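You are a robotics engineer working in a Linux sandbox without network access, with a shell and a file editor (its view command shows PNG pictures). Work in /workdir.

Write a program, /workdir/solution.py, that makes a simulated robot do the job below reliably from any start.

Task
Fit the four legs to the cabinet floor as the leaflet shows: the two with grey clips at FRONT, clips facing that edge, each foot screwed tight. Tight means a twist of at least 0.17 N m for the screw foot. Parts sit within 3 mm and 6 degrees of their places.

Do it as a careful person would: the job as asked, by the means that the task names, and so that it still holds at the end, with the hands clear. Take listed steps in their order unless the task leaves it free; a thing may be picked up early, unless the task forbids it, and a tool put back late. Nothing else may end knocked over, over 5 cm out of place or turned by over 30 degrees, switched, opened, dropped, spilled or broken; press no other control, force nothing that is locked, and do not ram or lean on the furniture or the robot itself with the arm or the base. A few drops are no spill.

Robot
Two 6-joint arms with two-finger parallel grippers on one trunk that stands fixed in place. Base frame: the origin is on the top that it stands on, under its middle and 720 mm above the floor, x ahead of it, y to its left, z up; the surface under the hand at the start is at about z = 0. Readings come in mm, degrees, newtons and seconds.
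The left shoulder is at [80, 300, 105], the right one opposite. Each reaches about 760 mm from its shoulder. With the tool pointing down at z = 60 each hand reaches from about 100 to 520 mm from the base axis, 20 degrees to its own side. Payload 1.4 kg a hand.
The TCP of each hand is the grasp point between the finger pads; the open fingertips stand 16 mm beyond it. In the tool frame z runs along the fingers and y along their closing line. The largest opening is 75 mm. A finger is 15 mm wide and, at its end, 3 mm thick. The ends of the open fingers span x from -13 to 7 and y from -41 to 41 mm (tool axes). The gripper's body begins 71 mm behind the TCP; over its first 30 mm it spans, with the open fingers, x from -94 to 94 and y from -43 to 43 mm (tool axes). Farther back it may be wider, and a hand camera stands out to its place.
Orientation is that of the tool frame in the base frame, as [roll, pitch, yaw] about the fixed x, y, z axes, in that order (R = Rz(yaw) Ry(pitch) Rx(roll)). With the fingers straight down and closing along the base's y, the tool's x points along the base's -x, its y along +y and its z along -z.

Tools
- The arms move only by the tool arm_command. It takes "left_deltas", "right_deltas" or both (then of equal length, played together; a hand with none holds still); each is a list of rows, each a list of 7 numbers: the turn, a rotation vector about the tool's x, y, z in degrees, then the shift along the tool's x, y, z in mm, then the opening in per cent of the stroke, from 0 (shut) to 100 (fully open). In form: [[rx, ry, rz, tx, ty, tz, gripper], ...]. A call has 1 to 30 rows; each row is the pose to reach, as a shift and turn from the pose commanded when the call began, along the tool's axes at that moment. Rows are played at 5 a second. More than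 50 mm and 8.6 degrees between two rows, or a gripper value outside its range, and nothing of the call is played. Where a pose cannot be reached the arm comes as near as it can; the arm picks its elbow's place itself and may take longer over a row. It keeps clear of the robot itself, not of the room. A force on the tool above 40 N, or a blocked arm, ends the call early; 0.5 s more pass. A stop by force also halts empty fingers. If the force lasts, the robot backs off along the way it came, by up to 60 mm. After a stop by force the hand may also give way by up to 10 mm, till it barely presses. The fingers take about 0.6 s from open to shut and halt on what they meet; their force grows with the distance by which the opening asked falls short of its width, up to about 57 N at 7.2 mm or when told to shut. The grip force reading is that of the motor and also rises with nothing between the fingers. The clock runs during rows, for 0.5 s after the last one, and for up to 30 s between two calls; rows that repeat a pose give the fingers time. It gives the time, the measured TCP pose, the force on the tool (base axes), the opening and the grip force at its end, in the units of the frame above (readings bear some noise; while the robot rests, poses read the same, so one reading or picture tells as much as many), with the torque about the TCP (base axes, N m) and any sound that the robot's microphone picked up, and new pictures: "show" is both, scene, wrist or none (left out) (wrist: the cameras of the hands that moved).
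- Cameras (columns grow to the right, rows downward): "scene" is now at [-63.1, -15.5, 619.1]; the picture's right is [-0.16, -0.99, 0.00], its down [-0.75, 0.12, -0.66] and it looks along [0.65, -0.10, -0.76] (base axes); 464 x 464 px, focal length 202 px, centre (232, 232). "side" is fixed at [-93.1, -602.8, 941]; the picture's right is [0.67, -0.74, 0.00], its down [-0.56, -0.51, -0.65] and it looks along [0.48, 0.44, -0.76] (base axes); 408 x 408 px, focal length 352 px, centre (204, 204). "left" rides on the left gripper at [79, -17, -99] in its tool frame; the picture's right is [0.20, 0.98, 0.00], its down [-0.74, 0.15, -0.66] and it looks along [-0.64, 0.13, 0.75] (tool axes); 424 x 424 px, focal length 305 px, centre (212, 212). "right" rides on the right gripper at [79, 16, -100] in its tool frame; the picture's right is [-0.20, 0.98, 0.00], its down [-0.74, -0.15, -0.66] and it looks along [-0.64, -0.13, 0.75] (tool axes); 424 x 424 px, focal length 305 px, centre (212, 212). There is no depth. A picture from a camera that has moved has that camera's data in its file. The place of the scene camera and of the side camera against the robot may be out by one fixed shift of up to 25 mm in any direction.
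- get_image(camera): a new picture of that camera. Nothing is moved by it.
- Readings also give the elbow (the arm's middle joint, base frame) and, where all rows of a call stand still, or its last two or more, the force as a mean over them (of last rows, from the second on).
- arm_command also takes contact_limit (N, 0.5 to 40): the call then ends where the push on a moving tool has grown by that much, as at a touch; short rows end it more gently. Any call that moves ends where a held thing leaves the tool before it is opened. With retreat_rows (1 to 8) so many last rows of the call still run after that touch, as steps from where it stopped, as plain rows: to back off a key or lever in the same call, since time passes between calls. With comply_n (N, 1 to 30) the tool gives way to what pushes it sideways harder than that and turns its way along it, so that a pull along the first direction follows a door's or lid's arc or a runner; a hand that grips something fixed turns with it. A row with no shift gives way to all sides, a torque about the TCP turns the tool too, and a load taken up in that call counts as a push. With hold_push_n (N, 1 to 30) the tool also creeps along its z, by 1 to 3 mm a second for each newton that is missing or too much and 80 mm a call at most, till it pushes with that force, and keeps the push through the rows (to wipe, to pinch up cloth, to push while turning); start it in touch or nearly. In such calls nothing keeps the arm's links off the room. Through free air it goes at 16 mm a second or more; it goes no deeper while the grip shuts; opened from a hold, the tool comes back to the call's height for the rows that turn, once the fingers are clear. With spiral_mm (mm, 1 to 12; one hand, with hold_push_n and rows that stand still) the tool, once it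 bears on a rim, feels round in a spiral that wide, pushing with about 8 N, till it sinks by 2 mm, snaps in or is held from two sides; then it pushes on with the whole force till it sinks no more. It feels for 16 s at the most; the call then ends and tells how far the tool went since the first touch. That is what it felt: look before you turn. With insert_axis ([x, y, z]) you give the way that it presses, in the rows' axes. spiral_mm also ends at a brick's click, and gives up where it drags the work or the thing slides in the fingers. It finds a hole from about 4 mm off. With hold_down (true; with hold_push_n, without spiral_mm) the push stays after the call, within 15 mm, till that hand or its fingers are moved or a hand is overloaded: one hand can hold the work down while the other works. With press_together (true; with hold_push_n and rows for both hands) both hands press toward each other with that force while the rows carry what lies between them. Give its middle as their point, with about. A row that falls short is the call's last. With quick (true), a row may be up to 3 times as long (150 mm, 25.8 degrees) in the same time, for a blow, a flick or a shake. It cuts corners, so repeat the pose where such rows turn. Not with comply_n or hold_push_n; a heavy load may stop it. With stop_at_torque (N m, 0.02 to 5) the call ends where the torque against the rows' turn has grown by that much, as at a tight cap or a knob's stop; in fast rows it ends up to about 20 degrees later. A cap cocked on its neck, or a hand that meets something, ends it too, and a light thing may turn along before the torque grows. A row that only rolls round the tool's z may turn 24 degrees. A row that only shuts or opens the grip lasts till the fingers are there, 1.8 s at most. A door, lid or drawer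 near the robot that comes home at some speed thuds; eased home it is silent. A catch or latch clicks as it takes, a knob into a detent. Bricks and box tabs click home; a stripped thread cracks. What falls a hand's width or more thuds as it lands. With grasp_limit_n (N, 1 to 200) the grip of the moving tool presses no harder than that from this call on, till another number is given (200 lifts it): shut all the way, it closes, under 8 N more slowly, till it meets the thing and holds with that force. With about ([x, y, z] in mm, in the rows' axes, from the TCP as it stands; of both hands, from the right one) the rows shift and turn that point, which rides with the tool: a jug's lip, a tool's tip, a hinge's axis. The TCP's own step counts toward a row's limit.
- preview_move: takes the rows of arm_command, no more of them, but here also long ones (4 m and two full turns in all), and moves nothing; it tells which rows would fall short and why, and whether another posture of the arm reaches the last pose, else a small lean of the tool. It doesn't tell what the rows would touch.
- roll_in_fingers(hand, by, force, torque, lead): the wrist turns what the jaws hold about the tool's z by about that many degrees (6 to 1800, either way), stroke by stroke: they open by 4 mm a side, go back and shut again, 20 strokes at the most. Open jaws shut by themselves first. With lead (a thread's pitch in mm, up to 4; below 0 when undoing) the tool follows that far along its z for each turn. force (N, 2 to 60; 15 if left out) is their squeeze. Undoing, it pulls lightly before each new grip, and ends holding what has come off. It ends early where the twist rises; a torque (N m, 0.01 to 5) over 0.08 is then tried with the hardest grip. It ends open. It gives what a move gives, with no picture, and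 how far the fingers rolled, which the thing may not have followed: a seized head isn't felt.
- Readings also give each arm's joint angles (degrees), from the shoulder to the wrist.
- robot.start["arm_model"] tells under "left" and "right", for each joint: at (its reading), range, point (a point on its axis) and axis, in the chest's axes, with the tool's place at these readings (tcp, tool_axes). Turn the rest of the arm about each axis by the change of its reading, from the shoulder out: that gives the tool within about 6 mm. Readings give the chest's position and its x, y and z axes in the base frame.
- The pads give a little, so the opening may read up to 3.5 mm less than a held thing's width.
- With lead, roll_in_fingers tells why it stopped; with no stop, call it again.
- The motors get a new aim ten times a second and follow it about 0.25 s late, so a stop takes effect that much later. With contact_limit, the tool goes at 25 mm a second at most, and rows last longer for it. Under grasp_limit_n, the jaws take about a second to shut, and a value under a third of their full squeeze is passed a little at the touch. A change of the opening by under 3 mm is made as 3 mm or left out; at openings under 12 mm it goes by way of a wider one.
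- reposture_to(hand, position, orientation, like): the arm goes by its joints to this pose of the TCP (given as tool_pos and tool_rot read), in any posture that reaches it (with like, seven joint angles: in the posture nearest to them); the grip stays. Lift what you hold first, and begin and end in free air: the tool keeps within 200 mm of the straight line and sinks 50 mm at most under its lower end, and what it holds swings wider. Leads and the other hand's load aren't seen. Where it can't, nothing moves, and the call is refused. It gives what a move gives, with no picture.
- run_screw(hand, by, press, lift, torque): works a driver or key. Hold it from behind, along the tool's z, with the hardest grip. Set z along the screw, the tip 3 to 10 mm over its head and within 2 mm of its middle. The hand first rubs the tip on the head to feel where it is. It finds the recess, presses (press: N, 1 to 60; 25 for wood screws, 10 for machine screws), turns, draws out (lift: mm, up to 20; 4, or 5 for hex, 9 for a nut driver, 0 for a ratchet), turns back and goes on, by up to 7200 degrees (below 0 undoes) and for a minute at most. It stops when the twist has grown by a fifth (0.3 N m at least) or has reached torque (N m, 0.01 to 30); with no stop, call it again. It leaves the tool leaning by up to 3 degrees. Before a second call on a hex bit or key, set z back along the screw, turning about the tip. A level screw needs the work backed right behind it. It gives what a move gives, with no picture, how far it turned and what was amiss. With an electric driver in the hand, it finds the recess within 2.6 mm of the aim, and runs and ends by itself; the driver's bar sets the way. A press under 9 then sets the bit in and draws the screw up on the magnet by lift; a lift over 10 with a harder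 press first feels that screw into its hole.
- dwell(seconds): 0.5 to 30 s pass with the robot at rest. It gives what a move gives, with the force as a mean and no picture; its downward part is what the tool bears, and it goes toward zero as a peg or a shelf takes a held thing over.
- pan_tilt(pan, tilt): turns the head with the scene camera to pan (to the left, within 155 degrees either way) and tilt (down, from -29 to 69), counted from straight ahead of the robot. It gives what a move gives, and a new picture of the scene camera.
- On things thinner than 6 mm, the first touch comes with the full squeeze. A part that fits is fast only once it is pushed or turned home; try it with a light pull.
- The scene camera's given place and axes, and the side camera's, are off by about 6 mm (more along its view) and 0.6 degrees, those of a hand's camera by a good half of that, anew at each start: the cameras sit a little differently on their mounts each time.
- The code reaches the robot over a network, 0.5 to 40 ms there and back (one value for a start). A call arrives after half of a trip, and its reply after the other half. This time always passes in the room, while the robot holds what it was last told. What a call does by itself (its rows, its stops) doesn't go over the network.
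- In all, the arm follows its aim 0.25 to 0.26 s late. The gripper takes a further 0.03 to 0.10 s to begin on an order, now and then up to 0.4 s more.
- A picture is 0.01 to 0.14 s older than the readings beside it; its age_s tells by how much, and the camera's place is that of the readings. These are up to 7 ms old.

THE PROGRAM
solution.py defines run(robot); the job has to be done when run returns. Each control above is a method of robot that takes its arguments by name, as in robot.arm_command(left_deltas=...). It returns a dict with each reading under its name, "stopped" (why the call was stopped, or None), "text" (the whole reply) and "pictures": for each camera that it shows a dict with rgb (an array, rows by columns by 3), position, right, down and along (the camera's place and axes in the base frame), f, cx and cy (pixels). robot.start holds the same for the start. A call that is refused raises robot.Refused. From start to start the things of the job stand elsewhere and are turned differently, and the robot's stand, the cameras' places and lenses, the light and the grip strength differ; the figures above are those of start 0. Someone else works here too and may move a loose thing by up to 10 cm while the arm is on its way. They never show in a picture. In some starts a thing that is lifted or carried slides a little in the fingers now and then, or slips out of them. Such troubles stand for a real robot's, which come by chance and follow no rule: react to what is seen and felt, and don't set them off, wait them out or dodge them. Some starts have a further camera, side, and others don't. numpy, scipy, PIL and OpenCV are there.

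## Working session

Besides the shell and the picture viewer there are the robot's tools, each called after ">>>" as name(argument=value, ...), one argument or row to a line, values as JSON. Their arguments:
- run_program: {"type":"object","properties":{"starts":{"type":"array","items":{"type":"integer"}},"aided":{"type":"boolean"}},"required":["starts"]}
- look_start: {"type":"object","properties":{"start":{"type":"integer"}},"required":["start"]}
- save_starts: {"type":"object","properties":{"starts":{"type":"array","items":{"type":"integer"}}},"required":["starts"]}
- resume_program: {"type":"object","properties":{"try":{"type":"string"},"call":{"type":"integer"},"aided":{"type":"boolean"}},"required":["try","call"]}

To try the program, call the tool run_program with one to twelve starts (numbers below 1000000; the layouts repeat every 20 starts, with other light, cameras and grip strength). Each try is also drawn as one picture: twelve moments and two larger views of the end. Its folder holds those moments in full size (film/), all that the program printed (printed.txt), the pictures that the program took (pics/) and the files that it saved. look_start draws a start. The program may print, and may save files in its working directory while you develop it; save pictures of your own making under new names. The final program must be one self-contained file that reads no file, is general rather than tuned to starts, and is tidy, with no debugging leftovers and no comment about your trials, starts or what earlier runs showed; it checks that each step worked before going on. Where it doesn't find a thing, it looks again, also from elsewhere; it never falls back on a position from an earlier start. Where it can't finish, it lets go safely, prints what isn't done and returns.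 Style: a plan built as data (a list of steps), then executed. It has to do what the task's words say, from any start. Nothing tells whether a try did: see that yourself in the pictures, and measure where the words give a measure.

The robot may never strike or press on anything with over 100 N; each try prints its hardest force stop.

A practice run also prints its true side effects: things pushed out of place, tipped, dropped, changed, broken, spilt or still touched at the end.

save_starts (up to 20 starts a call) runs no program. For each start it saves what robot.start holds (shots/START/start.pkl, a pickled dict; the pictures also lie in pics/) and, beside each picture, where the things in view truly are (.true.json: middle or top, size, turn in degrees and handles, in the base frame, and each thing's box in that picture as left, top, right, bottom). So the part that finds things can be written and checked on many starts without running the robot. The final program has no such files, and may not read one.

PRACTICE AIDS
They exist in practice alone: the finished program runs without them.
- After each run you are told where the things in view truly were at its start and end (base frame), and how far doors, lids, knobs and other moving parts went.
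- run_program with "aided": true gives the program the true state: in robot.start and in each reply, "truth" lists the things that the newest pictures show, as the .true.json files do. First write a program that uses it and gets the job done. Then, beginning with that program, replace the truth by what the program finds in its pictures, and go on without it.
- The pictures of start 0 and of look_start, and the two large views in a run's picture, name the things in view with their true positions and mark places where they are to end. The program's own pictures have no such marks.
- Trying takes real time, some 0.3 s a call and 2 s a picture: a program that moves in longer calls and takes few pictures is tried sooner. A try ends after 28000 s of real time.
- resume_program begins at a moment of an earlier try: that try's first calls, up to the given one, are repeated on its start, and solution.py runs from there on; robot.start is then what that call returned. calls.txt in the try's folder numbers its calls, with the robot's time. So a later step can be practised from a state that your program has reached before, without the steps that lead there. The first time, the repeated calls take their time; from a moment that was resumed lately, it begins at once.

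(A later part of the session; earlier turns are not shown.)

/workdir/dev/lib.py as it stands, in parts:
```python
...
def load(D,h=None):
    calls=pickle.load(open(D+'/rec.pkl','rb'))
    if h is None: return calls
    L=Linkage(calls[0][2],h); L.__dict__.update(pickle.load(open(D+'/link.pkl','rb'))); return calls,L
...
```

```bash
cd /workdir && cat src/e_grasps.py && sed -n 90,170p src/b_vision.py
```

```text
# ---------------------------------------------------------------------------- choosing grasps

# Where a part may be taken: height on its axis, and width. It is fitted only when held at the first.
HANDLES = {"clip leg": [(73, 31.8), (81, 31.8)], "plain leg": [(73, 31.8), (81, 31.8), (50, 31.8)],
           "foot": [(HEAD_MIDDLE, 50.8), (10, 20)]}
SAME_AFTER = {"clip leg": 360, "plain leg": 90, "foot": 10}      # a turn about its axis that changes nothing
REST_TILTS = {"clip leg": (0, 90), "plain leg": (0, 90), "foot": (58, 80, 100)}      # at which it may be put down
SPINS = np.arange(0, 360, 10)
LEANS, SHALLOWS = lattice(np.arange(-175, 180, 10), (0, 5, 10)).T      # against the part's axis; mm short of it
BEST_LEAN, FITTING = 24, (LEANS >= 10) & (LEANS <= 45)
HOVER, LIFT, SPARE = 45.0, 35.0, 24.0
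BRUSHING, LEAST_EASE, ENOUGH_EASE = -1.0, 1.5, 11.0      # brushing is for a part wedged in among other things

# tool: the hand's pose in the part's frame; fits: whether it takes the part to its seat or only turns it
Grasp = namedtuple("Grasp", "worth arm tool width fits")


def grips_at(height):
    """The hand's poses in a part's frame for each of LEANS and SHALLOWS, before any spin about its axis."""
    return hand_pose((0, 0, height), 0, LEANS) @ pose(2 * X - np.multiply.outer(SHALLOWS, Z))


def grip_ease(arm, frames, grips, width, lift=LIFT, least=LEAST_EASE):
    """For each pose of a part and each grip, how freely the open hand can come, go and lift there."""
    tools = frames[..., None, :, :] @ grips
    ease = np.minimum(arm.ease(tools, min(width + SPARE, STROKE)), ENOUGH_EASE)
    for away in (drawn_back(tools, HOVER), raised(tools, lift)):
        chosen = ease > least
        ease[chosen] = np.minimum(ease[chosen], arm.ease(away[chosen], min(width + SPARE, STROKE)))
    return np.where(ease > least, ease - 5 * np.maximum(LEAST_EASE - ease, 0), -np.inf)


def pick_ease(arm, part, grips, width, least=LEAST_EASE):
    """As grip_ease for each spin about the part's axis, where the shut fingers touch only the handle."""
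    balls = np.vstack([finger_balls(width + 1), BODY_BALLS])
    gaps = clearance(carry(turned(SPINS)[:, None] @ grips, balls[:, :3]), balls[:, 3],
                     [(np.eye(4), solid) for solid in part.solids])
    return np.where(gaps > 0, grip_ease(arm, part.pose @ turned(SPINS), grips, width, least=least), -np.inf)


def swing_cost(arm, frames, grips):
    tools = frames[:, None] @ grips
    return 0.03 * abs(wrapped(heading_of(tools[..., :3, 1]) - 90 - arm.radial(tools[..., :3, 3])))


def seat_ease(arm, seats, grips, width):
    return grip_ease(arm, seats, grips, width, 2 * LIFT) - swing_cost(arm, seats, grips)


def fitting_grasp(arm, part, seat):
    """The best grasp that takes a part straight to its seat."""
    height, width = HANDLES[part.kind][0]
    grips = grips_at(height)[FITTING]
    pick = pick_ease(arm, part, grips, width) - swing_cost(arm, part.pose @ turned(SPINS), grips)
    place = seat_ease(arm, seat @ turned(SPINS), grips, width)
    worth = pick[:, None] + place - 0.2 * abs(LEANS[FITTING] - BEST_LEAN) - 0.5 * SHALLOWS[FITTING]
    worth[(SPINS - SPINS[:, None]) % SAME_AFTER[part.kind] != 0] = -np.inf
    spin, _, grip = np.unravel_index(worth.argmax(), worth.shape)
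    return Grasp(worth.max(), arm, turned(SPINS[spin]) @ grips[grip], width, True)


def fitting_pose(arm, seat):
    """Of the ways round in which the arm's load may go into its seat, the easiest."""
    part, hold, width = arm.load
    seats = seat @ turned(np.arange(0, 360, SAME_AFTER[part.kind]))
    worth = seat_ease(arm, seats, inverse(hold)[None], width)[:, 0]
    if worth.max() == -np.inf:
        raise Mishap(f"the {part.kind} cannot be fitted from this grasp")
    return seats[worth.argmax()]


def free_spots(arm, part, count=4):
    """Flat places with nothing near, in the middle of the arm's reach."""
    bench = arm.bench
    spots = carry(bench.board, lattice(np.arange(-179, 100, 12), np.arange(-360, 361, 12), [0]))
    heights = bench.ground(spots[:, None] + ring(42, 0, count=12))
    spots[:, 2] = heights[:, 0]
    things = [(frame, solid) for frame, solid in bench.things() if frame is not part.pose]
    room = clearance(spots[:, None] + 12 * Z, 0, things, 80)
    cost = abs(length(spots - arm.link.base * [1, 1, 0]) - 270) - 3 * room
    cost[(np.ptp(heights, axis=1) > 0) | (room < 45)] = np.inf
    chosen = []
    while len(chosen) < count and cost.min() < np.inf:
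        chosen.append(spots[cost.argmin()])
        cost[length(spots - chosen[-1]) < 55] = np.inf
    if not chosen:
        raise Mishap(f"there is no room to put the {part.kind} down")
    return np.array(chosen)


def grounded(part, frames, heights):
    return raised(frames, heights - part.lowest(frames))


def resting_places(arm, part):
    """Poses to put a part down in, the floor's height there, and how far each is from a fitting grasp."""
    spots = free_spots(arm, part)
    index, headings, tilts, rolls = lattice(range(len(spots)), SPINS[::2], REST_TILTS[part.kind], (0, 180)).T
    spots = spots[index.astype(int)]
    frames = pose(spots) @ turned(headings) @ turned(tilts, Y) @ turned(rolls) @ pose(-part.core)
    frames = grounded(part, frames, spots[:, 2])
    height, width = HANDLES[part.kind][0]
    shallow = SHALLOWS == SHALLOWS.max()
    ease = grip_ease(arm, frames, grips_at(height)[shallow], width)
    remote = np.minimum(abs(wrapped(LEANS[shallow] - BEST_LEAN)) - ease, 180).min(1)
    return frames, spots[:, 2], np.repeat(remote.reshape(-1, 2).min(1), 2)


def turning_grasp(arm, part):
    """The best grasp for putting a part down elsewhere, nearer to the way it is fitted."""
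    options = [Grasp(-np.inf, arm, None, None, False)]
    places = None
    for height, width in HANDLES[part.kind]:
        grips = grips_at(height)
        pick = pick_ease(arm, part, grips, width, BRUSHING)
        for grip in np.flatnonzero(pick.max(0) > -np.inf):
            places = places or resting_places(arm, part)
            down = grip_ease(arm, places[0], grips[grip, None], width)[:, 0] - 0.5 * places[2]
            worth = 2 * pick[:, grip].max() + down.max() - 0.8 * SHALLOWS[grip] - 0.5 * max(height - 73, 0)
            options.append(Grasp(worth, arm, turned(SPINS[pick[:, grip].argmax()]) @ grips[grip], width, False))
    return max(options, key=lambda grasp: grasp.worth)


def resting_pose(arm):
    """The best pose to put the arm's load down in."""
    part, tool = arm.load.part, inverse(arm.load.hold)
    frames, heights, remote = resting_places(arm, part)
    frames = grounded(part, frames @ turned(90 - heading_of(tool[:3, 1])), heights)
    worth = grip_ease(arm, frames, tool[None], arm.load.width)[:, 0] - 0.5 * remote
    if worth.max() == -np.inf:
        raise Mishap(f"the {part.kind} cannot be put down from this grasp")
    return frames[worth.argmax()]


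def centred(hold, height):
    """A part's pose in the tool frame once the closing fingers have squared and centred it."""
    pivot = pose(carry(hold, height * Z))
    squared = pose(pivot[:3, 3] * [1, 0, 1], rotation(np.degrees(np.cross(hold[:3, 2], hold[:3, 2] * [1, 0, 1]))))
    return squared @ inverse(pivot) @ hold


def on_head(foot, headings):
    """The hand's poses on a foot's head, a little low so that it leads the thread."""
    return hand_pose(carry(foot.pose, (HEAD_MIDDLE - 1) * Z), headings, BEST_LEAN) @ pose((3, 0, 1))


def stroke_range(arm, foot):
    """The headings between which an arm can turn a foot clockwise."""
    headings = arm.radial(foot.place) + np.arange(90, -91, -5)
    ease = arm.ease(on_head(foot, headings), STROKE)
    stretches = [(last - first, ease[first:last + 1].min(), headings[first], headings[last])
                 for first in range(len(headings)) for last in range(first, min(first + 25, len(headings)))
                 if ease[first:last + 1].min() > 4]
    return max(stretches, default=(0, 0, 0, 0))[2:]
        slope = profile[:, 2:] - profile[:, :-2]
        slope = np.where(signs[:, None] == 0, abs(slope), slope * signs[:, None])
        before, at, after, steps = slope[:, :-2], slope[:, 1:-1], slope[:, 2:], steps[2:-2]
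        score = at * (at >= before) * (at >= after) * np.exp(-0.6 * (steps / reach) ** 2)
        best = np.arange(len(pixels)), score.argmax(1)
        bend = np.minimum(before[best] - 2 * at[best] + after[best], -1e-6)
        offset = steps[best[1]] + np.clip(0.25 * (before[best] - after[best]) / bend, -0.5, 0.5)
        return offset, np.clip(at[best] / 12, 0, 1) * (score[best] > 3)


def camera_pose(picture):
    axes = np.array([picture["right"], picture["down"], picture["along"]]).T
    return pose(picture["position"], rotation(turn_of(axes)))


def fill(image, pixels, value):
    cv2.fillConvexPoly(image, cv2.convexHull(np.rint(pixels * 16).astype(np.int32)), value, shift=4)


def outline(view, corners, spacing=3.5):
    """Points along the outline of a convex solid, with the outward normals in the picture."""
    local = view.local(corners)
    if local[:, 2].min() < 25:
        return np.zeros((0, 3)), np.zeros((0, 2))
    pixels = view.pixels(local)
    first = cv2.convexHull(pixels.astype(np.float32), returnPoints=False)[:, 0]
    second = np.roll(first, -1)
    sides = pixels[second] - pixels[first]
    ends = np.r_[0, np.cumsum(length(sides) + 1e-6)]
    spots = np.arange(spacing / 2, ends[-1], spacing)
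    side = np.searchsorted(ends, spots) - 1
    share = ((spots - ends[side]) / np.diff(ends)[side])[:, None]
    near, far = (1 - share) / local[first[side], 2:], share / local[second[side], 2:]
    points = (corners[first[side]] * near + corners[second[side]] * far) / (near + far)
    normals = unit(sides[side, ::-1] * [1, -1])
    normals *= np.sign(((pixels[first[side]] - pixels.mean(0)) * normals).sum(1))[:, None]
    return points, normals


class Sketch:
    """Which solid each pixel of a view should show if a part lay at a given pose among the others."""

    def __init__(self, view, part, frame, others, held):
        self.view, self.part, self.frame = view, part, frame
        placed = [(frame, solid) for solid in part.solids]
        placed += [(other.pose, solid) for other in others if other is not part for solid in other.solids]
        self.tones = np.array([solid.tone for _, solid in placed] + [HIDDEN, BACKGROUND])
        self.nothing, own = len(placed) + 1, len(part.solids)
        self.owner = np.full(view.rgb.shape[:2], self.nothing, np.uint8)
        depths = [solid.distance(carry(inverse(at), view.camera[:3, 3])) for at, solid in placed]
        for index in np.argsort(depths)[::-1]:
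            view.paint(self.owner, carry(placed[index][0], placed[index][1].corners), int(index))
        self.owner[view.body | (view.gripper & ((self.owner >= own) | (not held)))] = len(placed)

    def owners(self, points, normals, *distances):
        pixels = self.view.project(points)
        return [self.view.lookup(self.owner, pixels + distance * normals) for distance in distances]

    def stretches(self):
        """Stretches of edge: points, normals, which of them show, the step's sign, its channel, ripple."""
        view, frame, tones = self.view, self.frame, self.tones
        for index, solid in enumerate(self.part.solids):
            points, normals = outline(view, carry(frame, solid.corners))
            inner, outer, beyond = self.owners(points, normals, -1.5, 2, 4.5)
            free = (inner == index) & (tones[outer] == tones[beyond])
            steps = {DARK: ((BACKGROUND, 1, SHADE), (GREY, 1, BLUE)),
                     GREY: ((BACKGROUND, 0, BLUE), (DARK, -1, BLUE))}[solid.tone]
            for tone, sign, channel in steps:
                yield points, normals, free & (tones[outer] == tone), sign, channel, solid.ripple
        for mark in SHAPES[self.part.kind].marks:
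            corners = carry(frame, mark.corners)
            lit = mark.outside_brighter > 0 or tilt_of(frame) < 30
            if lit and unit(view.camera[:3, 3] - corners[0]) @ frame[:3, 2] > 0.2:
                points, normals = outline(view, corners)
                inner, outer = self.owners(points, normals, -2, 1.5)
                shown = (inner == mark.solid) & (outer == mark.solid)
                yield points, normals, shown, mark.outside_brighter, SHADE, self.part.solids[mark.solid].ripple
        if self.part.kind == "panel":
            points, outward = carry(frame, BORDER), BORDER_OUT @ frame[:3, :3].T
            pixels = view.project(points)
            normals = unit(view.project(points + np.cross(outward, frame[:3, 2])) - pixels)[:, ::-1] * [1, -1]
```

```bash
cd /workdir && cat src/f_job.py
```

```text
# ---------------------------------------------------------------------------- the job

# Views, as the side to look from, the lean of the hand and the distance.
MEASURING_VIEWS = [(0, 15, 300), (45, 10, 270), (10, 0, 250), (-45, 15, 300), (-10, 25, 320)]
SEARCHING_VIEWS = [(-55, 0, 270), (0, -15, 270), (55, 0, 270)]
SEARCH_AREA = block(230, 480, (-50, 200), (-20, 0))      # about the board
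LYING = (8, 8, 8, 3, 3, 3)    # how far a lying part's silhouette may be turned and shifted against the part
SNUG, TIGHT = 0.15, 0.55      # N m; the job asks for 0.17, and the joints' friction shows in the reading
GOOD_SUPPORT = 0.4            # share of a fitted outline that must lie on edges in the picture
CLIP_CONTRAST = 1.45          # a clip looks more than so many times brighter than a tube


def holder_poses(kind, spot, board):
    """Poses of a part in a holder near a spot. The holders hide the pegs, but are square to the board."""
    x, y, spins = lattice((-12, 0, 12), (-12, 0, 12), SPINS[::3] if kind == "clip leg" else [0]).T
    return pose(np.c_[spot[0] + x, spot[1] + y, np.full(len(x), BOARD_TOP)], board[:3, :3]) @ turned(spins)


def any_poses(part, spot):
    """Poses of a part that lies near a spot in any way."""
    random = np.random.default_rng(0)
    axes = Rotation.random(600, random_state=0).as_matrix()
    return pose(spot + random.normal(size=(600, 3)) * [12, 12, 6], axes) @ pose(-part.core)


def spun(kind, *frames):
    """A leg's poses at other turns about its axis."""
    return np.concatenate([frame @ turned(np.arange(0, SAME_AFTER[kind], 30)) for frame in frames])


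class Job:
    def __init__(self, robot):
        self.robot, self.bench = robot, Bench()
        self.arms = {hand: Arm(robot, hand, self.bench) for hand in ("left", "right")}
        left, right = self.arms.values()
        left.other, right.other = right, left
        self.working = None        # the arm that is away from its parking place
        self.panel_views = []
        self.allotted = {}         # the part for each (kind, socket)

    def use(self, arm):
        if self.working is arm.other:
            arm.other.park()
        self.working = arm
        return arm

    def arm_for(self, point):
        """The arm that holds something, or else the one that is best placed for a point."""
        return self.use(min(self.arms.values(), key=lambda arm: length(point - arm.link.base)
                            - 60 * (arm is self.working) - 1000 * bool(arm.load)))

    # -- the panel

    def locate_panel(self):
        """Finds the panel to within a few cm with the head camera, turning the head until it does."""
        for pan, tilt in ((0, 55), (-25, 55), (25, 55), (0, 35)):
            picture = self.robot.pan_tilt(pan=pan, tilt=tilt)["pictures"]["scene"]
            frame, score = find_panel(View(picture))
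            if score > 0.6:
                return frame
        raise Mishap("the panel is not in sight")

    def find_work(self):
        self.bench.board = self.locate_panel()
        self.bench.panel = Part("panel", self.bench.board)

    def measure_arm(self, hand):
        """Finds the errors in an arm's readings from views of the panel."""
        arm, panel = self.use(self.arms[hand]), self.bench.panel
        aim = panel.place + 35 * unit((arm.link.base - panel.place) * [1, 1, 0])
        readings = []
        for side in MEASURING_VIEWS:
            arm.look_at(aim, *side)
            readings.append(arm.reading)
        mount, root = fit_mount([View(reading["pictures"][hand]) for reading in readings], arm.link.mount)
        arm.link.mount, sightings = mount, []
        for reading in readings:
            view = arm.view(reading)
            fit = fit_part([view], panel, [], (3, 3, 3, 16, 16, 8), pose(view.camera[:3, 3]), search=True)
            if fit.support > 0.75 and fit.count > 200:
                sightings.append((reading, panel.pose @ inverse(fit.pose) @ view.camera))
        if len(sightings) < 4 or arm.link.calibrate(sightings, mount, root).max() > 3:
            raise Mishap(f"the views of the {hand} hand do not agree")
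        views = [arm.view(reading) for reading in readings]
        middle = np.arange(-40, 41, 4)
        arm.white = np.median(np.vstack([panel_colours(view, panel, middle, middle) for view in views]), axis=0)
        self.panel_views += views

    def find_front(self):
        """The FRONT edge is the one with the print beside it."""
        panel = self.bench.panel
        near, far = (ink_near_edge(self.panel_views, panel, side) for side in (-1, 1))
        if abs(near - far) < 0.08:
            arm = self.arm_for(panel.place)
            self.panel_views = [arm.look_at(panel.place, *side) for side in SEARCHING_VIEWS]
            raise Mishap("the print on the panel cannot be made out")
        panel.pose = panel.pose @ turned(180 * (far > near))

    def check_panel(self, arm):
        """Measures the panel's place anew, as it is loose."""
        bench = self.bench
        views = [arm.look_at(bench.panel.place, *side) for side in MEASURING_VIEWS[:1]]
        fit = self.fit_panel(views, arm)
        if fit.support < 0.65:
            frame = self.locate_panel()
            bench.move_panel(frame @ turned(180 * (frame[:3, 0] @ bench.panel.pose[:3, 0] < 0)))
            views = [arm.look_at(bench.panel.place, *side) for side in MEASURING_VIEWS[:2]]
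            fit = self.fit_panel(views, arm)
            if fit.support < 0.65:
                raise Mishap("the panel is not where it was")
        bench.move_panel(pose(fit.pose[:3, 3] * [1, 1, 0]) @ turned(heading_of(fit.pose[:3, 0])))

    def fit_panel(self, views, arm):
        others = self.bench.parts + ([arm.load.part] if arm.load else [])
        return fit_part(views, self.bench.panel, others, (0.02, 0.02, 2, 8, 8, 0.1), search=True)

    # -- finding parts

    def look_round(self, point):
        """Views of a point from several sides. An arm cannot see close to its own base, but the other may."""
        nearer, views = self.arm_for(point), []
        for arm in (nearer, nearer.other):
            if len(views) < 2:
                for side in SEARCHING_VIEWS:
                    with suppress(Mishap):
                        views.append(self.use(arm).look_at(point, *side))
        return views

    def recognise(self, views, kind, starts, spread, chains, sureness):
        """A part of this kind fitted to the views from the best of some poses, or None if it isn't there."""
        known, part = self.bench.known, Part(kind, starts[0])
        floor = self.bench.floor_near(part.place)
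        frames = match_silhouette(views, known, part, starts, spread, chains, floor)
        spread = np.minimum(spread, (8, 8, 8, 4, 4, 4))
        best = best_fit([fit_part(views, Part(kind, frame), known, spread) for frame in frames])
        part.pose = best.pose
        contrast, filled = band_contrast(views, part), filled_share(views, part, known)
        right_kind = {"clip leg": contrast > CLIP_CONTRAST, "plain leg": contrast < CLIP_CONTRAST, "foot": True}
        if not right_kind[kind] or filled < sureness or best.count < 60:
            return None
        if kind == "clip leg":
            best = best_fit([best, *spun_fits(views, part, known, spread, 20)])
            part.pose = best.pose
        return part if best.support * filled > sureness and part.lowest(part.pose) > floor - 4 else None

    def take_stock(self, side):
        """Finds the parts that stand in their holders on one side of the panel."""
        bench = self.bench
        aim = carry(bench.board, (20, side * (PANEL_HALF[1] + 110), BOARD_TOP + 25))
        arm = self.arm_for(aim)
        views = [arm.look_at(aim, *view) for view in SEARCHING_VIEWS + MEASURING_VIEWS[:1]]
        for spot in find_spots(views, bench.known, aim, 10):
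            if any(length((spot - part.place)[:2]) < 35 for part in bench.parts):
                continue
            for kind in KIT:
                spread = (0.01, 0.01, 15 if kind == "clip leg" else 0.01, 6, 6, 0.5)
                part = self.recognise(views, kind, holder_poses(kind, spot, bench.board), spread, 3, 0.5)
                if part:
                    bench.parts.append(part)
                    bench.holders.append(carry(inverse(bench.board), part.place)[:2])
                    break

    def count_parts(self):
        """Searches for whatever the kit lacks, and anew for a kind of which there seem to be too many."""
        bench = self.bench
        found = Counter(part.kind for part in bench.parts)
        bench.parts = [part for part in bench.parts if found[part.kind] <= KIT[part.kind]]
        for kind in (Counter(KIT) - Counter(part.kind for part in bench.parts)).elements():
            self.search(Part(kind, bench.board))
        bench.astray = False

    def search(self, part):
        """Finds a part in whatever way it lies: first where it was last known, then farther and farther off."""
        bench = self.bench
        bench.astray = True
        aims = carry(bench.board, lattice((-140, 0, 140), np.arange(-420, 421, 140), [20]))
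        aims = [part.place * [1, 1, 0] + 30 * Z, *sorted(aims, key=lambda aim: length(aim - part.place))]
        tried = []
        while aims:
            aim = aims.pop(0)
            if any(length((aim - earlier)[:2]) < 45 for earlier in tried):
                continue
            tried.append(aim)
            views = self.look_round(aim)
            spots = [spot for spot in find_spots(views, bench.known, aim, 4)
                     if SEARCH_AREA.distance(carry(inverse(bench.board), spot)) < 0]
            for spot in spots:
                found = length((spot - aim)[:2]) < 70 and self.identify(views, part, spot)
                if found:
                    part.pose = found.pose
                    bench.parts.append(part)
                    bench.astray = False
                    return
            aims = spots + aims if len(tried) < 30 else []
        raise Mishap(f"the {part.kind} is nowhere to be seen")

    def identify(self, views, part, spot):
        """The part as it lies near a spot, or None. Its likeliest silhouettes are tried in turn."""
        starts = np.concatenate([part.pose[None], any_poses(part, spot)])
        kind, floor = part.kind, self.bench.floor_near(spot)
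        rough = match_silhouette(views, self.bench.known, part, starts, (20, 20, 20, 7, 7, 7), 16, floor)
        for _ in range(3):
            starts = rough[:5] if kind == "foot" else spun(kind, rough[0], rough[0] @ END_FOR_END)
            found = self.recognise(views, kind, starts, LYING, min(len(starts), 8), 0.38)
            if found and kind != "foot" and is_reversed(views, found, self.bench.known):
                found = self.recognise(views, kind, spun(kind, found.pose @ END_FOR_END), LYING, 3, 0.38)
            places = carry(rough, [part.core])[:, 0]
            rough = rough[(length(places - places[0]) > 12) | (abs(rough[:, :3, 2] @ rough[0, :3, 2]) < 0.9)]
            if found or not len(rough):
                break
        return found

    # -- fitting parts

    def pick(self, part, grasp):
        arm, bench = self.use(grasp.arm), self.bench
        arm.opening = min(grasp.width + SPARE, STROKE)
        arm.travel(drawn_back(part.pose @ grasp.tool, HOVER), show="wrist")
        fit = fit_part([arm.view()], part, bench.known, (1, 1, 3, 3, 3, 0.7), search=True)
        bench.parts.remove(part)
        if fit.support < GOOD_SUPPORT or length(carry(fit.pose, part.core) - part.place) > 8:
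            raise Mishap(f"the {part.kind} is not where it was")
        part.pose = fit.pose
        target = part.pose @ grasp.tool
        arm.settle(drawn_back(target, HOVER))
        arm.glide(target, contact_limit=10)
        if length(step_between(arm.pose, target)) < 4:
            arm.settle(target, contact_limit=10)
        if length(step_between(arm.pose, target)) < 12:
            arm.grip(0)
        if abs(arm.width + 1 - grasp.width) > 4:
            arm.dead_ends.append(target)
            arm.grip(grasp.width + SPARE)
            arm.glide(drawn_back(arm.pose, HOVER))
            raise Mishap(f"the fingers missed the {part.kind}")
        arm.load = Load(part, centred(inverse(arm.pose) @ part.pose, grasp.tool[2, 3]), arm.width)
        arm.glide(raised(arm.pose, LIFT))

    def check_hold(self, arm):
        """Measures how the load sits in the fingers, where it may have slid."""
        part, view = arm.load.part, arm.view()
        pivot = pose(arm.pose[:3, 3]) @ turned(heading_of(arm.pose[:3, 1]) - 90)
        steady = fit_part([view], part, self.bench.known, (0.5, 1, 2, 0.7, 0.3, 0.7), pivot, held=True)
        drops, spins = lattice((0, SLIDE / 2, SLIDE), (0, -30, 30) if part.kind == "plain leg" else [0]).T
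        slid = best_fit([fit_part([view], Part(part.kind, frame), self.bench.known, (2, 8, 8, 5, 0.7, 7),
                                  pivot, held=True, search=True)
                         for frame in raised(part.pose @ turned(spins), -drops)])
        fit = slid if slid.support > steady.support + 0.1 else steady
        if fit.support > 0.4:
            part.pose = fit.pose
            arm.load = arm.load._replace(hold=inverse(arm.pose) @ fit.pose)

    def lower(self, arm, seat, depth):
        """Lowers the load into a hole, feeling about where it meets the rim. Returns whether it is in."""
        part, hold = arm.load.part, inverse(arm.load.hold)
        above = raised(seat, depth + 6) @ hold
        arm.glide(above, contact_limit=12)
        arm.settle(above, contact_limit=12)
        arm.glide(raised(seat, -3) @ hold, pace=4, contact_limit=10)
        if part.pose[2, 3] - seat[2, 3] > depth / 2:
            phase = np.linspace(0, 2 * np.pi, 38)
            size = 3 * np.sin(phase / 2)
            steps = np.c_[0 * phase, 0 * phase, 2 * size * np.sin(5 * phase),
                          size * np.cos(3 * phase), size * np.sin(3 * phase), np.full(38, -3)]
            arm.follow(arm.reach(part.pose @ nudge(steps) @ hold), in_touch=True)
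        if 2.5 < part.pose[2, 3] - seat[2, 3] < depth - 1.5:
            arm.glide(raised(arm.pose, seat[2, 3] - part.pose[2, 3] - 3), pace=4, contact_limit=15)
        return abs(part.pose[2, 3] - seat[2, 3]) < min(depth / 2, 5)

    def insert(self, arm, socket):
        part = arm.load.part
        depth, viewing = (PLAIN_STEM, 36) if part.kind == "foot" else (PEG_LENGTH, 62)
        for _ in range(3):
            seat = self.bench.seat(part.kind, socket)
            arm.travel(raised(fitting_pose(arm, seat), viewing) @ inverse(arm.load.hold), show="wrist")
            self.check_hold(arm)
            seat = fitting_pose(arm, seat)
            if self.lower(arm, seat, depth):
                self.release(arm)
                part.pose = seat
                return
            arm.glide(raised(arm.pose, LIFT))
            self.check_panel(arm)
        raise Mishap(f"the {part.kind} does not go in")

    def release(self, arm):
        arm.let_go(arm.load.width + SPARE)
        arm.glide(drawn_back(arm.pose, HOVER), show="wrist")

    def put_down(self, arm):
        target = resting_pose(arm) @ inverse(arm.load.hold)
        arm.travel(raised(target, LIFT))
        arm.glide(raised(target, -3), pace=5, contact_limit=5)
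        self.release(arm)

    def sits_at(self, part, seat):
        """Whether a part's pose is that of a seat, as nearly as the pictures can tell."""
        spin = wrapped(heading_of((inverse(seat) @ part.pose)[:3, 0]), SAME_AFTER[part.kind])
        turned_right = abs(spin) < 6 or part.kind != "clip leg"
        return length(part.place - carry(seat, part.core)) < 4.5 and tilt_of(part.pose) < 6 and turned_right

    def confirm(self, views, part, seat, spread=(1, 1, 3, 1.5, 1.5, 3)):
        """Whether the views show a part at a seat."""
        known = self.bench.known
        fit = fit_part(views, part, known, spread)
        if part.kind == "clip leg" and best_fit(spun_fits(views, part, known, spread, 90)).merit > 1.15 * fit.merit:
            return False
        return fit.support > GOOD_SUPPORT and self.sits_at(Part(part.kind, fit.pose), seat)

    def fit(self, kind, socket):
        """Brings a part to its seat, by as many grasps as the way it lies asks for."""
        bench = self.bench
        if (kind, socket) not in self.allotted:
            spare = [part for part in bench.parts if part.kind == kind and part not in self.allotted.values()]
            seat = bench.seat(kind, socket)
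            self.allotted[kind, socket] = min(spare, key=lambda part: length(part.place - seat[:3, 3]))
        part = self.allotted[kind, socket]
        for _ in range(6):
            if self.working.load:
                self.put_down(self.working)
            if part not in bench.parts:
                self.search(part)
                self.check_panel(self.working)
            seat = bench.seat(kind, socket)
            if self.sits_at(part, seat):
                part.pose = seat @ turned(heading_of((inverse(seat) @ part.pose)[:3, 0]))
                bench.seated[kind, socket] = part
                return
            grasp = self.choose_grasp(part, seat)
            self.pick(part, grasp)
            if grasp.fits:
                self.insert(grasp.arm, socket)
                if self.confirm([grasp.arm.view()], part, part.pose):
                    bench.parts.append(part)
        raise Mishap(f"the {kind} is not in its place yet")

    def choose_grasp(self, part, seat):
        self.arm_for(part.place)
        for options in ((fitting_grasp(arm, part, seat) for arm in self.arms.values()),
                        (turning_grasp(arm, part) for arm in self.arms.values())):
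            grasp = max(options, key=lambda grasp: grasp.worth - 0.02 * length(part.place - grasp.arm.link.base))
            if grasp.worth > -np.inf:
                return grasp
        self.bench.parts.remove(part)
        raise Mishap(f"the {part.kind} lies where no hand can take it")

    # -- screwing

    def run_down(self, arm, foot, first, last, lowest):
        """Turns a foot by one stroke, slowly near its seat. Returns whether the twist rose."""
        pace = 7.5 if foot.pose[2, 3] > lowest + 2 else 3.0
        headings = np.linspace(first, last, int((first - last) / pace) + 1)[1:]
        sinking = np.maximum((headings - first) / 360 * PITCH, lowest - foot.pose[2, 3])
        stopped = arm.follow(arm.reach(raised(on_head(foot, headings), sinking)), in_touch=True, stop_at_torque=SNUG)
        reached = np.argmin(abs(wrapped(heading_of(arm.pose[:3, 1]) - 90 - headings)))
        foot.pose = raised(foot.pose, sinking[reached])
        return bool(stopped)

    def tighten(self, arm, foot, first, last, idle):
        """Turns a foot in small steps while it resists. Returns the twist that it took."""
        for heading in np.arange(first, last, -2.5)[1:]:
            arm.follow(arm.reach(on_head(foot, [heading])), in_touch=True, rest=2)
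            if arm.twist - idle > TIGHT or (first - heading > 25 and arm.twist - idle < SNUG):
                break
        return arm.twist - idle

    def screw(self, socket):
        bench, foot = self.bench, self.bench.seated["foot", socket]
        ranges = {arm: stroke_range(arm, foot) for arm in (self.working, self.working.other)}
        arm = self.use(max(ranges, key=lambda arm: min(ranges[arm][0] - ranges[arm][1], 80)))
        first, last = ranges[arm]
        if first - last < 25:
            raise Mishap("no hand can turn the foot")
        lowest = bench.seat("foot", socket)[2, 3] + PLAIN_STEM - STEM_LENGTH
        arm.opening = STROKE
        entry = on_head(foot, (first + last) / 2)
        arm.travel(drawn_back(entry, HOVER))
        arm.glide(entry)
        snug, twist = False, 0
        for _ in range(int(7 * 360 / (first - last))):
            arm.glide(on_head(foot, first))
            arm.settle(on_head(foot, first))
            idle = arm.twist
            arm.grip(0)
            if abs(arm.width + 1 - HANDLES["foot"][0][1]) > 4:
                break
            if snug:
                twist = self.tighten(arm, foot, first, last, idle)
                snug = twist > SNUG
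            else:
                snug = self.run_down(arm, foot, first, last, lowest)
            arm.let_go()
            if twist > TIGHT:
                break
        arm.let_go()
        arm.glide(on_head(foot, (first + last) / 2))
        arm.glide(drawn_back(arm.pose, HOVER), show="wrist")
        view = arm.view()
        self.check_panel(arm)
        seat = raised(bench.seat("foot", socket), PLAIN_STEM - STEM_LENGTH)
        if twist < TIGHT or not self.confirm([view], foot, seat, (1, 1, 3, 1, 1, 4)):
            raise Mishap("the foot is not screwed down tight")
        foot.pose = seat

    # -- ending

    def inspect(self):
        """Looks once more at every part."""
        bench = self.bench
        arm = self.arm_for(bench.panel.place)
        views = [arm.look_at(bench.panel.place + 50 * Z, *view) for view in SEARCHING_VIEWS]
        for (kind, socket), part in bench.seated.items():
            if not self.confirm(views, part, part.pose):
                raise Mishap(f"the {kind} at the {socket} is not seen in its place")

    def clear_away(self):
        for arm in self.arms.values():
            if arm.load:
                self.put_down(arm)
            arm.opening = STROKE
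            arm.park()

    def attempt(self, step):
        """Carries a step out, several times if need be. Returns whether it worked."""
        for arm in self.arms.values():
            arm.dead_ends.clear()
        for _ in range(step.attempts):
            try:
                step.action(self, *step.arguments)
                return True
            except (Mishap, self.robot.Refused) as trouble:
                print(f"{step.name}: {trouble}")
                for arm in self.arms.values():
                    if arm.opening == 0 and not arm.load:
                        arm.grip(STROKE)
        return False


Step = namedtuple("Step", "name action arguments attempts", defaults=((), 3))
CLEAR_AWAY = Step("take the hands clear", Job.clear_away)
PLAN = [
    Step("find the panel", Job.find_work),
    Step("measure the right arm", Job.measure_arm, ("right",)),
    Step("find the parts on the right", Job.take_stock, (-1,)),
    Step("measure the left arm", Job.measure_arm, ("left",)),
    Step("find the parts on the left", Job.take_stock, (1,)),
    Step("count the parts", Job.count_parts, (), 2),
    Step("find the FRONT edge", Job.find_front),
    *[Step(f"fit the {kind} at the {socket}", Job.fit, (kind, socket), 8)
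      for kind, socket in (("clip leg", "front left"), ("clip leg", "front right"),
                           ("plain leg", "rear right"), ("plain leg", "rear left"))],
    *[step for socket in ("rear left", "front left", "rear right", "front right")
      for step in (Step(f"set the foot on the {socket} leg", Job.fit, ("foot", socket), 8),
                   Step(f"screw the {socket} foot tight", Job.screw, (socket,)))],
    Step("check all parts", Job.inspect, (), 2),
    CLEAR_AWAY,
]


def run(robot):
    job = Job(robot)
    for index, step in enumerate(PLAN):
        if not job.attempt(step):
            if job.working and step is not CLEAR_AWAY:
                job.attempt(CLEAR_AWAY)
            print("Not done: " + "; ".join(later.name for later in PLAN[index:-1] or [step]))
            return
    print("All four legs are fitted and their feet are tight.")
```

```bash
cd /workdir && cat make.sh dev/trace.py dev/noscrew.py dev/drop.py dev/lib.py dev/cases.py dev/fake.py; ls; ls runs 2>/dev/null | tail -30
```

```text
#!/bin/sh
cd /workdir && cat src/[a-y]_*.py "$@" > solution.py && python3 -m pyflakes solution.py 2>/dev/null | head; python3 -m py_compile solution.py


# ======================= development tracing (not part of the final program)
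import pickle,time,traceback
np.set_printoptions(suppress=True,linewidth=220,precision=1)
LOG=open('log.txt','w')
def log(*a): print(*a,file=LOG,flush=True)
NAMES={'cabinet floor panel':'panel','plain leg':'plain leg','plinth clip leg':'clip leg','screw foot':'foot'}
class Rec:
    def __init__(s,robot): s.robot=robot; s.start=robot.start; s.Refused=robot.Refused; s.calls=[('start',{},robot.start)]; s.links={}
    def __getattr__(s,n):
        def f(**kw):
            r=getattr(s.robot,n)(**kw); s.calls.append((n,kw,r)); return r
        return f
def extra(r): return ' | '.join(l for l in r['text'].split('\n') if not l.startswith(('left_','right_','chest','head','clock','stopped')) and 'joints allow' not in l)
DEV={}
def _send(f):
    def g(s,aims,show='none',**o):
        try: return f(s,aims,show,**o)
        finally:
            r=s.reading;n=s.hand; e=step_between(aims[-1],read_pose(r,n))
            log(f"  {len(s.robot.calls)-1} {n[0]} t{r['clock']:.0f} rows {len(aims)} at",s.pose[:3,3],'hd %.0f'%wrapped(heading_of(s.pose[:3,1])-90),'err %.1f %.1f'%(length(e[:3]),length(e[3:])),'F',r[n+'_ft_force'],'Mz',r[n+'_moment'][2],'w',r[n+'_width'],o or '',r['stopped'] or '',extra(r))
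    return g
Arm.send=_send(Arm.send)
def _wrap(owner,name,show=lambda r:''):
    f=getattr(owner,name) if owner else globals()[name]
    def g(*a,**k):
        t=time.process_time(); brief=[x.kind if isinstance(x,Part) else x for x in a if isinstance(x,(str,int,Part))]
        if owner: log('>',name,*brief)
        try: r=f(*a,**k)
        except Mishap as e: log('MISHAP',name,e); raise
        log('<',name,*brief,show(r),'cpu %.1f'%(time.process_time()-t)); return r
    setattr(owner,name,g) if owner else globals().__setitem__(name,g)
def desc(p): return p and f"{p.kind} at {p.place} tilt {tilt_of(p.pose):.0f} axis hd {heading_of(p.pose[:3,2]):.0f} yaw {heading_of(p.pose[:3,0]):.1f}"
def _fit(f):
    def g(views,part,others,spread,pivot=None,held=False,search=False):
        r=f(views,part,others,spread,pivot,held,search); pv=pose(part.place) if pivot is None else pivot
        if not DEV.get('quiet'): log('   fit',part.kind,len(views),'held' if held else '','support %.2f'%r.support,r.count,'moved',step_between(pv,r.pose@inverse(part.pose)@pv))
        return r
    return g
fit_part=_fit(fit_part)
for n in('find_work','measure_arm','take_stock','count_parts','find_front','fit','screw','inspect','check_panel','search','pick','insert','put_down'): _wrap(Job,n)
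_wrap(Job,'lower',str); _wrap(Job,'confirm',str); _wrap(Job,'tighten',str); _wrap(Job,'recognise',desc)
_wrap(Job,'choose_grasp',lambda g:f"{g.arm.hand} worth {g.worth:.1f} at {g.tool[:3,3]} lean {180-tilt_of(g.tool):.0f} fits {g.fits}")
_wrap(None,'find_spots',lambda r:np.array(r).round().tolist()); _wrap(None,'stroke_range',lambda r:np.array(r)); _wrap(None,'resting_pose',lambda r:f'{r[:3,3]} tilt {tilt_of(r):.0f}')
_wrap(Linkage,'calibrate',str)
def _attempt(f):
    def g(s,step):
        DEV['job']=s; log('=====',step.name); step=step._replace(action=getattr(Job,step.action.__name__))
        r=f(s,step)
        if step.name=='count the parts':
            off=[np.array(t['centre']) for t in s.robot.start.get('truth',[]) if NAMES.get(t['name'])=='panel']
            DEV['shift']=(off[0]-s.bench.panel.place)*[1,1,0] if off else 0
            log('SHIFT',DEV['shift'])
            for p in s.bench.parts: log('PART',desc(p),'true frame',p.pose[:3,3]+DEV['shift'])
        return r
    return g
Job.attempt=_attempt(Job.attempt)
def true_near(r,kind,p):
    c=[t for t in r.get('truth',[]) if NAMES.get(t['name'])==kind]
    return min(c,key=lambda t:length(np.array(t['centre'])-p)) if c else None
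def centre(part,frame=None): return carry(part.pose if frame is None else frame,{'foot':(0,0,21.3),'plain leg':(0,0,45),'clip leg':(-4.7,0,45)}[part.kind])+DEV.get('shift',0)
def versus(r,part,frame=None):
    c=centre(part,frame); t=true_near(r,part.kind,c)
    return t and f"est-true {c-t['centre']} tilt {tilt_of(part.pose if frame is None else frame):.1f} true tilt {t['tilt']} yaw {t['yaw']} true at {t['centre']}"
def _hold(f):
    def g(s,arm):
        before=arm.load.part.pose; f(s,arm); p=arm.load.part
        log('HOLD',p.kind,'blind',versus(arm.reading,p,before)); log('HOLD',p.kind,'seen ',versus(arm.reading,p),'tip moved',p.pose[:3,3]-before[:3,3])
    return g
Job.check_hold=_hold(Job.check_hold)
def _search(f):
    def g(s,part):
        f(s,part); log('FOUND',desc(part),versus(s.working.reading,part))
    return g
Job.search=_search(Job.search)
_run=run
def run(robot):
    robot=Rec(robot)
    try: _run(robot)
    except Exception: log(traceback.format_exc()); raise
    finally:
        pickle.dump(robot.calls,open('rec.pkl','wb')); job=DEV['job']
        pickle.dump({h:{**a.link.__dict__,'white':a.white} for h,a in job.arms.items()},open('links.pkl','wb'))
        pickle.dump({'board':job.bench.board,'panel':job.bench.panel and job.bench.panel.pose,'holders':job.bench.holders,'shift':DEV.get('shift')},open('bench.pkl','wb'))
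PLAN[:]=[s for s in PLAN if s.action.__name__!='screw']


# ======================= development: forced drops
RNG=np.random.default_rng(int(abs(np.random.default_rng().normal())*1e9)); DEV['dropped']=set(); DEV['cases']=[]
def _insert(f):
    def g(s,arm,socket):
        part=arm.load.part
        if id(part) not in DEV['dropped'] and RNG.random()<DROP_SHARE.get(part.kind,1):
            DEV['dropped'].add(id(part))
            seat=s.bench.seat(part.kind,socket); viewing=36 if part.kind=='foot' else 62
            goal=raised(fitting_pose(arm,seat),viewing)@inverse(arm.load.hold)
            way=arm.stepped(arm.route(arm.reach(goal)),TRAVEL_PACE,ROW_TURN); k=RNG.integers(1,len(way)+1)
            arm.follow(way[:k],rest=0); log('DROP',desc(part),'row',k,'of',len(way))
            load=arm.load; arm.load=None; arm.grip(load.width+6); arm.send(np.array([arm.aim]*2)); arm.load=load; arm.grip(0)
        DEV['dropped'].add(id(part))
        return f(s,arm,socket)
    return g
DROP_SHARE={}
Job.insert=_insert(Job.insert)
def _go_on(f):
    def g(s,step):
        if step.action.__name__=='fit' and step.arguments[0]=='foot' and not any(k[1]==step.arguments[1] for k in s.bench.seated): return True
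        t=s.robot.calls[-1][2].get('clock',0); n=len(s.robot.calls)
        ok=f(s,step._replace(attempts=min(step.attempts,5)))
        if step.action.__name__=='fit':
            log('CASE',step.name,'OK' if ok else 'FAILED','calls',n,len(s.robot.calls))
            if not ok:
                part=s.allotted[step.arguments]
                for arm in s.arms.values():
                    if arm.load: arm.let_go()
                if part not in s.bench.parts: s.bench.parts.append(part)
                s.bench.astray=False
            return True
        return ok
    return g
Job.attempt=_go_on(Job.attempt)
import glob,pickle,sys,time
sys.path.insert(0,'/workdir/dev')
exec(''.join(open(f).read() for f in sorted(glob.glob('/workdir/src/[a-y]_*.py'))))
np.set_printoptions(suppress=True,linewidth=200,precision=2)
def draw(view,items,others=(),k=1.5,crop=None,gamma=.7):
    im=(255*(view.rgb[:,:,::-1]/255.)**gamma).astype(np.uint8); x0,y0,x1,y1=crop or (0,0,*view.size)
    im=cv2.resize(im[y0:y1,x0:x1],None,fx=k,fy=k,interpolation=cv2.INTER_CUBIC)
    for part,frame,held in items:
        e=Sketch(view,part,frame,others,held).edges()
        if not len(e.points): continue
        p=view.project(e.points); off,w=view.find_edges(p,e.normals,e.signs,e.channels,2)
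        for a,o,ww in zip(p,off,w): cv2.circle(im,tuple(((a+.5-[x0,y0])*k*16-8).astype(int)),14,(0,255,0) if ww>.3 and abs(o)<1 else (0,0,255),-1,cv2.LINE_AA,4)
    return im
def sheet(ims,cols,out='/workdir/pics/m.png'):
    ims=list(ims)
    while len(ims)%cols: ims.append(ims[0]*0)
    cv2.imwrite(out,np.vstack([np.hstack(ims[i:i+cols]) for i in range(0,len(ims),cols)]))
def load(D,h=None):
    calls=pickle.load(open(D+'/rec.pkl','rb'))
    if h is None: return calls
    L=Linkage(calls[0][2],h); L.__dict__.update(pickle.load(open(D+'/link.pkl','rb'))); return calls,L
def hview(r,L):
    T=L.true_pose(r); v=View(r['pictures'][L.hand],T@L.mount,T,r[L.hand+'_width'],getattr(L,'white',None)); v.tool=T; return v

def wire(view,part,crop,k=4,gamma=.55):
    im=(255*(view.rgb[:,:,::-1]/255.)**gamma).astype(np.uint8); x0,y0,x1,y1=crop
    im=cv2.copyMakeBorder(im,200,200,200,200,0)
    im=cv2.resize(im[y0+200:y1+200,x0+200:x1+200],None,fx=k,fy=k,interpolation=cv2.INTER_CUBIC); raw=im.copy()
    for s in SHAPES[part.kind].solids:
        p=view.project(carry(part.pose,s.corners)); hull=cv2.convexHull(((p+.5-[x0,y0])*k*16-8).astype(np.int32)); cv2.polylines(im,[hull],True,(0,255,0),1,cv2.LINE_AA,4)
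    return raw,im

def load2(D):
    calls=load(D); Ls={}
    for h in('left','right'):
        L=Linkage(calls[0][2],h); L.__dict__.update(pickle.load(open(f'{D}/link{h}.pkl','rb'))); Ls[h]=L
    panel=[p for p in upright_truth(calls[0][2]['truth']) if p.kind=='panel'][0]
    for h in Ls: Ls[h].white=np.median(np.vstack([panel_colours(v,panel,np.arange(-40,41,4),np.arange(-40,41,4)) for i,hh,v in views_of(calls[:13],Ls) if hh==h]),0)
    return calls,Ls
def views_of(calls,Ls):
    return [(i,h,hview(r,Ls[h])) for i,(n,kw,r) in enumerate(calls) for h in Ls if h in r.get('pictures',{}) and 'left_tool_rot' in r]

def boxes_on(v,boxes,crop=None,k=2,gamma=.75):
    im=(255*(v.rgb[:,:,::-1]/255.)**gamma).astype(np.uint8); x0,y0,x1,y1=crop or (0,0,*v.size)
    im=cv2.resize(im[y0:y1,x0:x1],None,fx=k,fy=k,interpolation=cv2.INTER_CUBIC)
    for c in boxes:
        for a in range(8):
            for b in (a^1,a^2,a^4):
                if b<a: continue
                p=c[a]+np.linspace(0,1,12)[:,None]*(c[b]-c[a]); l=v.local(p); p=v.pixels(l[l[:,2]>20])
                if len(p)>1: cv2.polylines(im,[((p+.5-[x0,y0])*k*16-8).astype(np.int32)],False,(0,0,255) if a&4 and b&4 else (255,255,0),1,cv2.LINE_AA,4)
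    return im

NAMES={'cabinet floor panel':'panel','plain leg':'plain leg','plinth clip leg':'clip leg','screw foot':'foot'}
def upright_truth(truth):
    out=[]
    for t in truth:
        k=NAMES.get(t['name'])
        if k and t['tilt']<3:
            S=turned(t['yaw']+90.); c=np.array(t['centre'],float)+(k=='clip leg')*4.6*S[:3,0]
            out.append(Part(k,pose((c[0],c[1],0 if k=='panel' else c[2]-(21.2 if k=='foot' else 45)))@S))
    return out

def load3(D):
    D='/workdir/runs/'+D; calls=load(D); Ls={}
    for h,d in pickle.load(open(D+'/links.pkl','rb')).items(): L=Linkage(calls[0][2],h); L.__dict__.update(d); Ls[h]=L
    b=pickle.load(open(D+'/bench.pkl','rb')); bench=Bench(); bench.board=b['board']; bench.panel=Part('panel',b['panel']); bench.holders=b['holders']
    class J(Job):
        def __init__(s): s.bench=bench
    return calls,Ls,J(),b['shift']
def ev(v,known): return np.dstack([(v.evidence(known)*127+128).astype(np.uint8)]*3)

HOMES=[(345,108),(265,-257),(425,108),(385,-257),(420,186),(389,255),(400,-330),(260,-330)]
def load_case(path):
    """-> job, views, case, true parts that are not at home or seated"""
    c=pickle.load(open(path,'rb')); Ls={}
    for h,d in c['links'].items(): L=Linkage.__new__(Linkage); L.__dict__.update(d); Ls[h]=L
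    b=Bench(); b.board=c['board']; b.panel=Part('panel',c['panel']); b.holders=list(c['holders'])
    class J(Job):
        def __init__(s): s.bench=b
    M=c['M']; loose=[]; uniq=[]
    for t in c['truth']:
        if not any(u['name']==t['name'] and length(np.subtract(u['centre'],t['centre']))<15 for u in uniq): uniq.append(t)
    for t in uniq:
        if NAMES[t['name']]=='panel': continue
        p=np.array(t['centre']); home=min(length(p[:2]-h) for h in HOMES)<4 and p[2]<60
        if t['tilt']<3 and (home or p[2]>74) and c['kind']!='stock': q=upright_truth([t])[0]; q.pose=M@q.pose; b.parts.append(q)
        else: loose.append(dict(t,kind=NAMES[t['name']],at=carry(M,p)))
    if c['kind']=='stock': b.holders=[]
    return J(),[hview(r,Ls[h]) for h,r in c['readings']],c,loose,Ls
def centre_of(part): return carry(part.pose,{'foot':(0,0,21.3),'plain leg':(0,0,45),'clip leg':(-4.7,0,45)}[part.kind])
"""Extracts the surveys and the searches of runs as small offline cases."""
from lib import *
import re,os
os.makedirs('/workdir/cases',exist_ok=True)
def slim(r,h): return {**{k:v for k,v in r.items() if k.startswith(h)},'pictures':{h:r['pictures'][h]}}
for D in sys.argv[1:]:
    calls,Ls,job,shift=load3(D); b=job.bench
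    tp=[p for p in upright_truth(calls[0][2]['truth']) if p.kind=='panel'][0]; M=b.panel.pose@inverse(tp.pose)
    pics=[(i,h) for i,(n,kw,r) in enumerate(calls) for h in Ls if i and h in r.get('pictures',{}) and 'left_tool_rot' in r]
    base=dict(links={h:L.__dict__ for h,L in Ls.items()},board=b.board,panel=b.panel.pose,holders=b.holders,M=M)
    last=0; state=None; seen=[]; out=[]
    for line in open(f'/workdir/runs/{D}/log.txt'):
        m=re.match(r'  (\d+) [lr] t',line)
        if m: last=int(m[1])
        if line.startswith('> search'): state=line[9:].strip()
        if line.startswith('> take_stock'): state='stock'
        if line.startswith('< find_spots'): use=[(i,h) for i,h in pics if i<=last][-(4 if state=='stock' else 3):]; first=True
        if (line.startswith('< find_spots') and state=='stock') or (line.startswith('> recognise') and state!='stock' and first):
            first=False; truth={(t['name'],*np.round(np.array(t['centre'])/6)):t for i,h in use for t in calls[i][2]['truth'] if t['name'] in NAMES}
            if state!='stock':
                for i,(n,kw,r) in enumerate(calls):
                    for t in r.get('truth',[]):
                        p=np.array(t['centre'])
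                        if t['name'] in NAMES and t['tilt']<3 and ((i>last and p[2]<60 and min(length(p[:2]-h) for h in HOMES)<3) or (i<last and abs(p[2]-(136 if 'foot' in t['name'] else 78))<1.5 and abs(p[1]-tp.pose[1,3])<95)):
                            if all(length(p-u['centre'])>(15 if p[2]>60 else 3) for u in truth.values()): truth[i,*p]=t
            out.append(dict(base,kind=state,call=last,readings=[(h,slim(calls[i][2],h)) for i,h in use],truth=list(truth.values())))
    for c in out: pickle.dump(c,open(f"/workdir/cases/{D}_{c['call']:03d}_{c['kind'].split()[0]}.pkl",'wb'))
    print(D,len(out))
from lib import *
import copy
class Fake:
    class Refused(Exception): pass
    def __init__(s,n=0):
        s.start=pickle.load(open(f'/workdir/shots/{n}/start.pkl','rb')); s.r=dict(s.start); s.L={h:Linkage(s.start,h) for h in('left','right')}; s.rows=0
    def arm_command(s,show='none',**k):
        r=dict(s.r)
        for h,L in s.L.items():
            if h+'_deltas' in k:
                rows=np.array(k[h+'_deltas']); s.rows+=len(rows); d=np.diff(np.vstack([np.zeros(6),rows[:,:6]]),axis=0)
                assert length(d[:,:3]).max()<8.6 and length(d[:,3:]).max()<50 and len(rows)<=30,(length(d[:,:3]).max(),length(d[:,3:]).max())
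                T=read_pose(r,h)@nudge(rows[-1,:6]); q,room=L.solve(T); a=np.zeros(7); a[JOINTS]=q
                r[h+'_joint angles']=a; r[h+'_tool_pos']=T[:3,3]; r[h+'_tool_rot']=Rotation.from_matrix(T[:3,:3]).as_euler('xyz',degrees=True)
        r['stopped']=None; s.r=r; return r
def make_job(n=0):
    rb=Fake(n); job=Job(rb); b=job.bench
    truth=load('/workdir/runs/011_start2')[0][2]['truth'] if n!=1 else load('/workdir/runs/010_start1')[0][2]['truth']
    parts=upright_truth(truth); b.panel=[p for p in parts if p.kind=='panel'][0]; b.board=b.panel.pose.copy(); b.parts=[p for p in parts if p.kind!='panel']
    b.holders=[carry(inverse(b.board),p.place)[:2] for p in b.parts]; b.astray=False
    return job
__pycache__
cases
dev
make.sh
old
pics
runs
shots
solution.py
src
start0
tools_list.py
011_start6
011_start7
011_start8
011_start9
012_start0
013_start0
014_start1
014_start5
014_start9
015_start5
016_start2
016_start3
016_start4
016_start6
017_start10
017_start11
017_start13
017_start14
017_start15
017_start17
017_start3
017_start4
017_start7
017_start8
018_start13
018_start17
018_start18
018_start2
018_start3
018_start7
```

```bash
cd /workdir && python3 -c "
import cv2,numpy as np
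a=cv2.imread('shots/0/pics/000_scene.png') if __import__('os').path.exists('shots/0/pics/000_scene.png') else None
import glob;print(glob.glob('shots/0/*'),glob.glob('shots/0/pics/*'))
b=cv2.imread('shots/0/pics/000_side.png')
a=cv2.resize(a,(800,800),interpolation=cv2.INTER_CUBIC);b=cv2.resize(b,(800,800),interpolation=cv2.INTER_CUBIC)
cv2.imwrite('pics/m.png',np.hstack([a,b]))"; cat shots/0/pics/000_scene.true.json | python3 -c "
import json,sys
for t in json.load(sys.stdin): print({k:t[k] for k in t if k!='box'})" | cut -c1-220
```

```text
['shots/0/start.pkl', 'shots/0/pics'] ['shots/0/pics/000_scene.png', 'shots/0/pics/000_left.json', 'shots/0/pics/000_left.png', 'shots/0/pics/000_side.true.json', 'shots/0/pics/000_scene.json', 'shots/0/pics/000_scene.true.json', 'shots/0/pics/000_right.true.json', 'shots/0/pics/000_right.png', 'shots/0/pics/000_left.true.json', 'shots/0/pics/000_side.json', 'shots/0/pics/000_right.json', 'shots/0/pics/000_side.png']Traceback (most recent call last):
  File "<string>", line 3, in <module>
    for t in json.load(sys.stdin): print({k:t[k] for k in t if k!='box'})
                                            ~^^^
TypeError: string indices must be integers, not 'str'
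```

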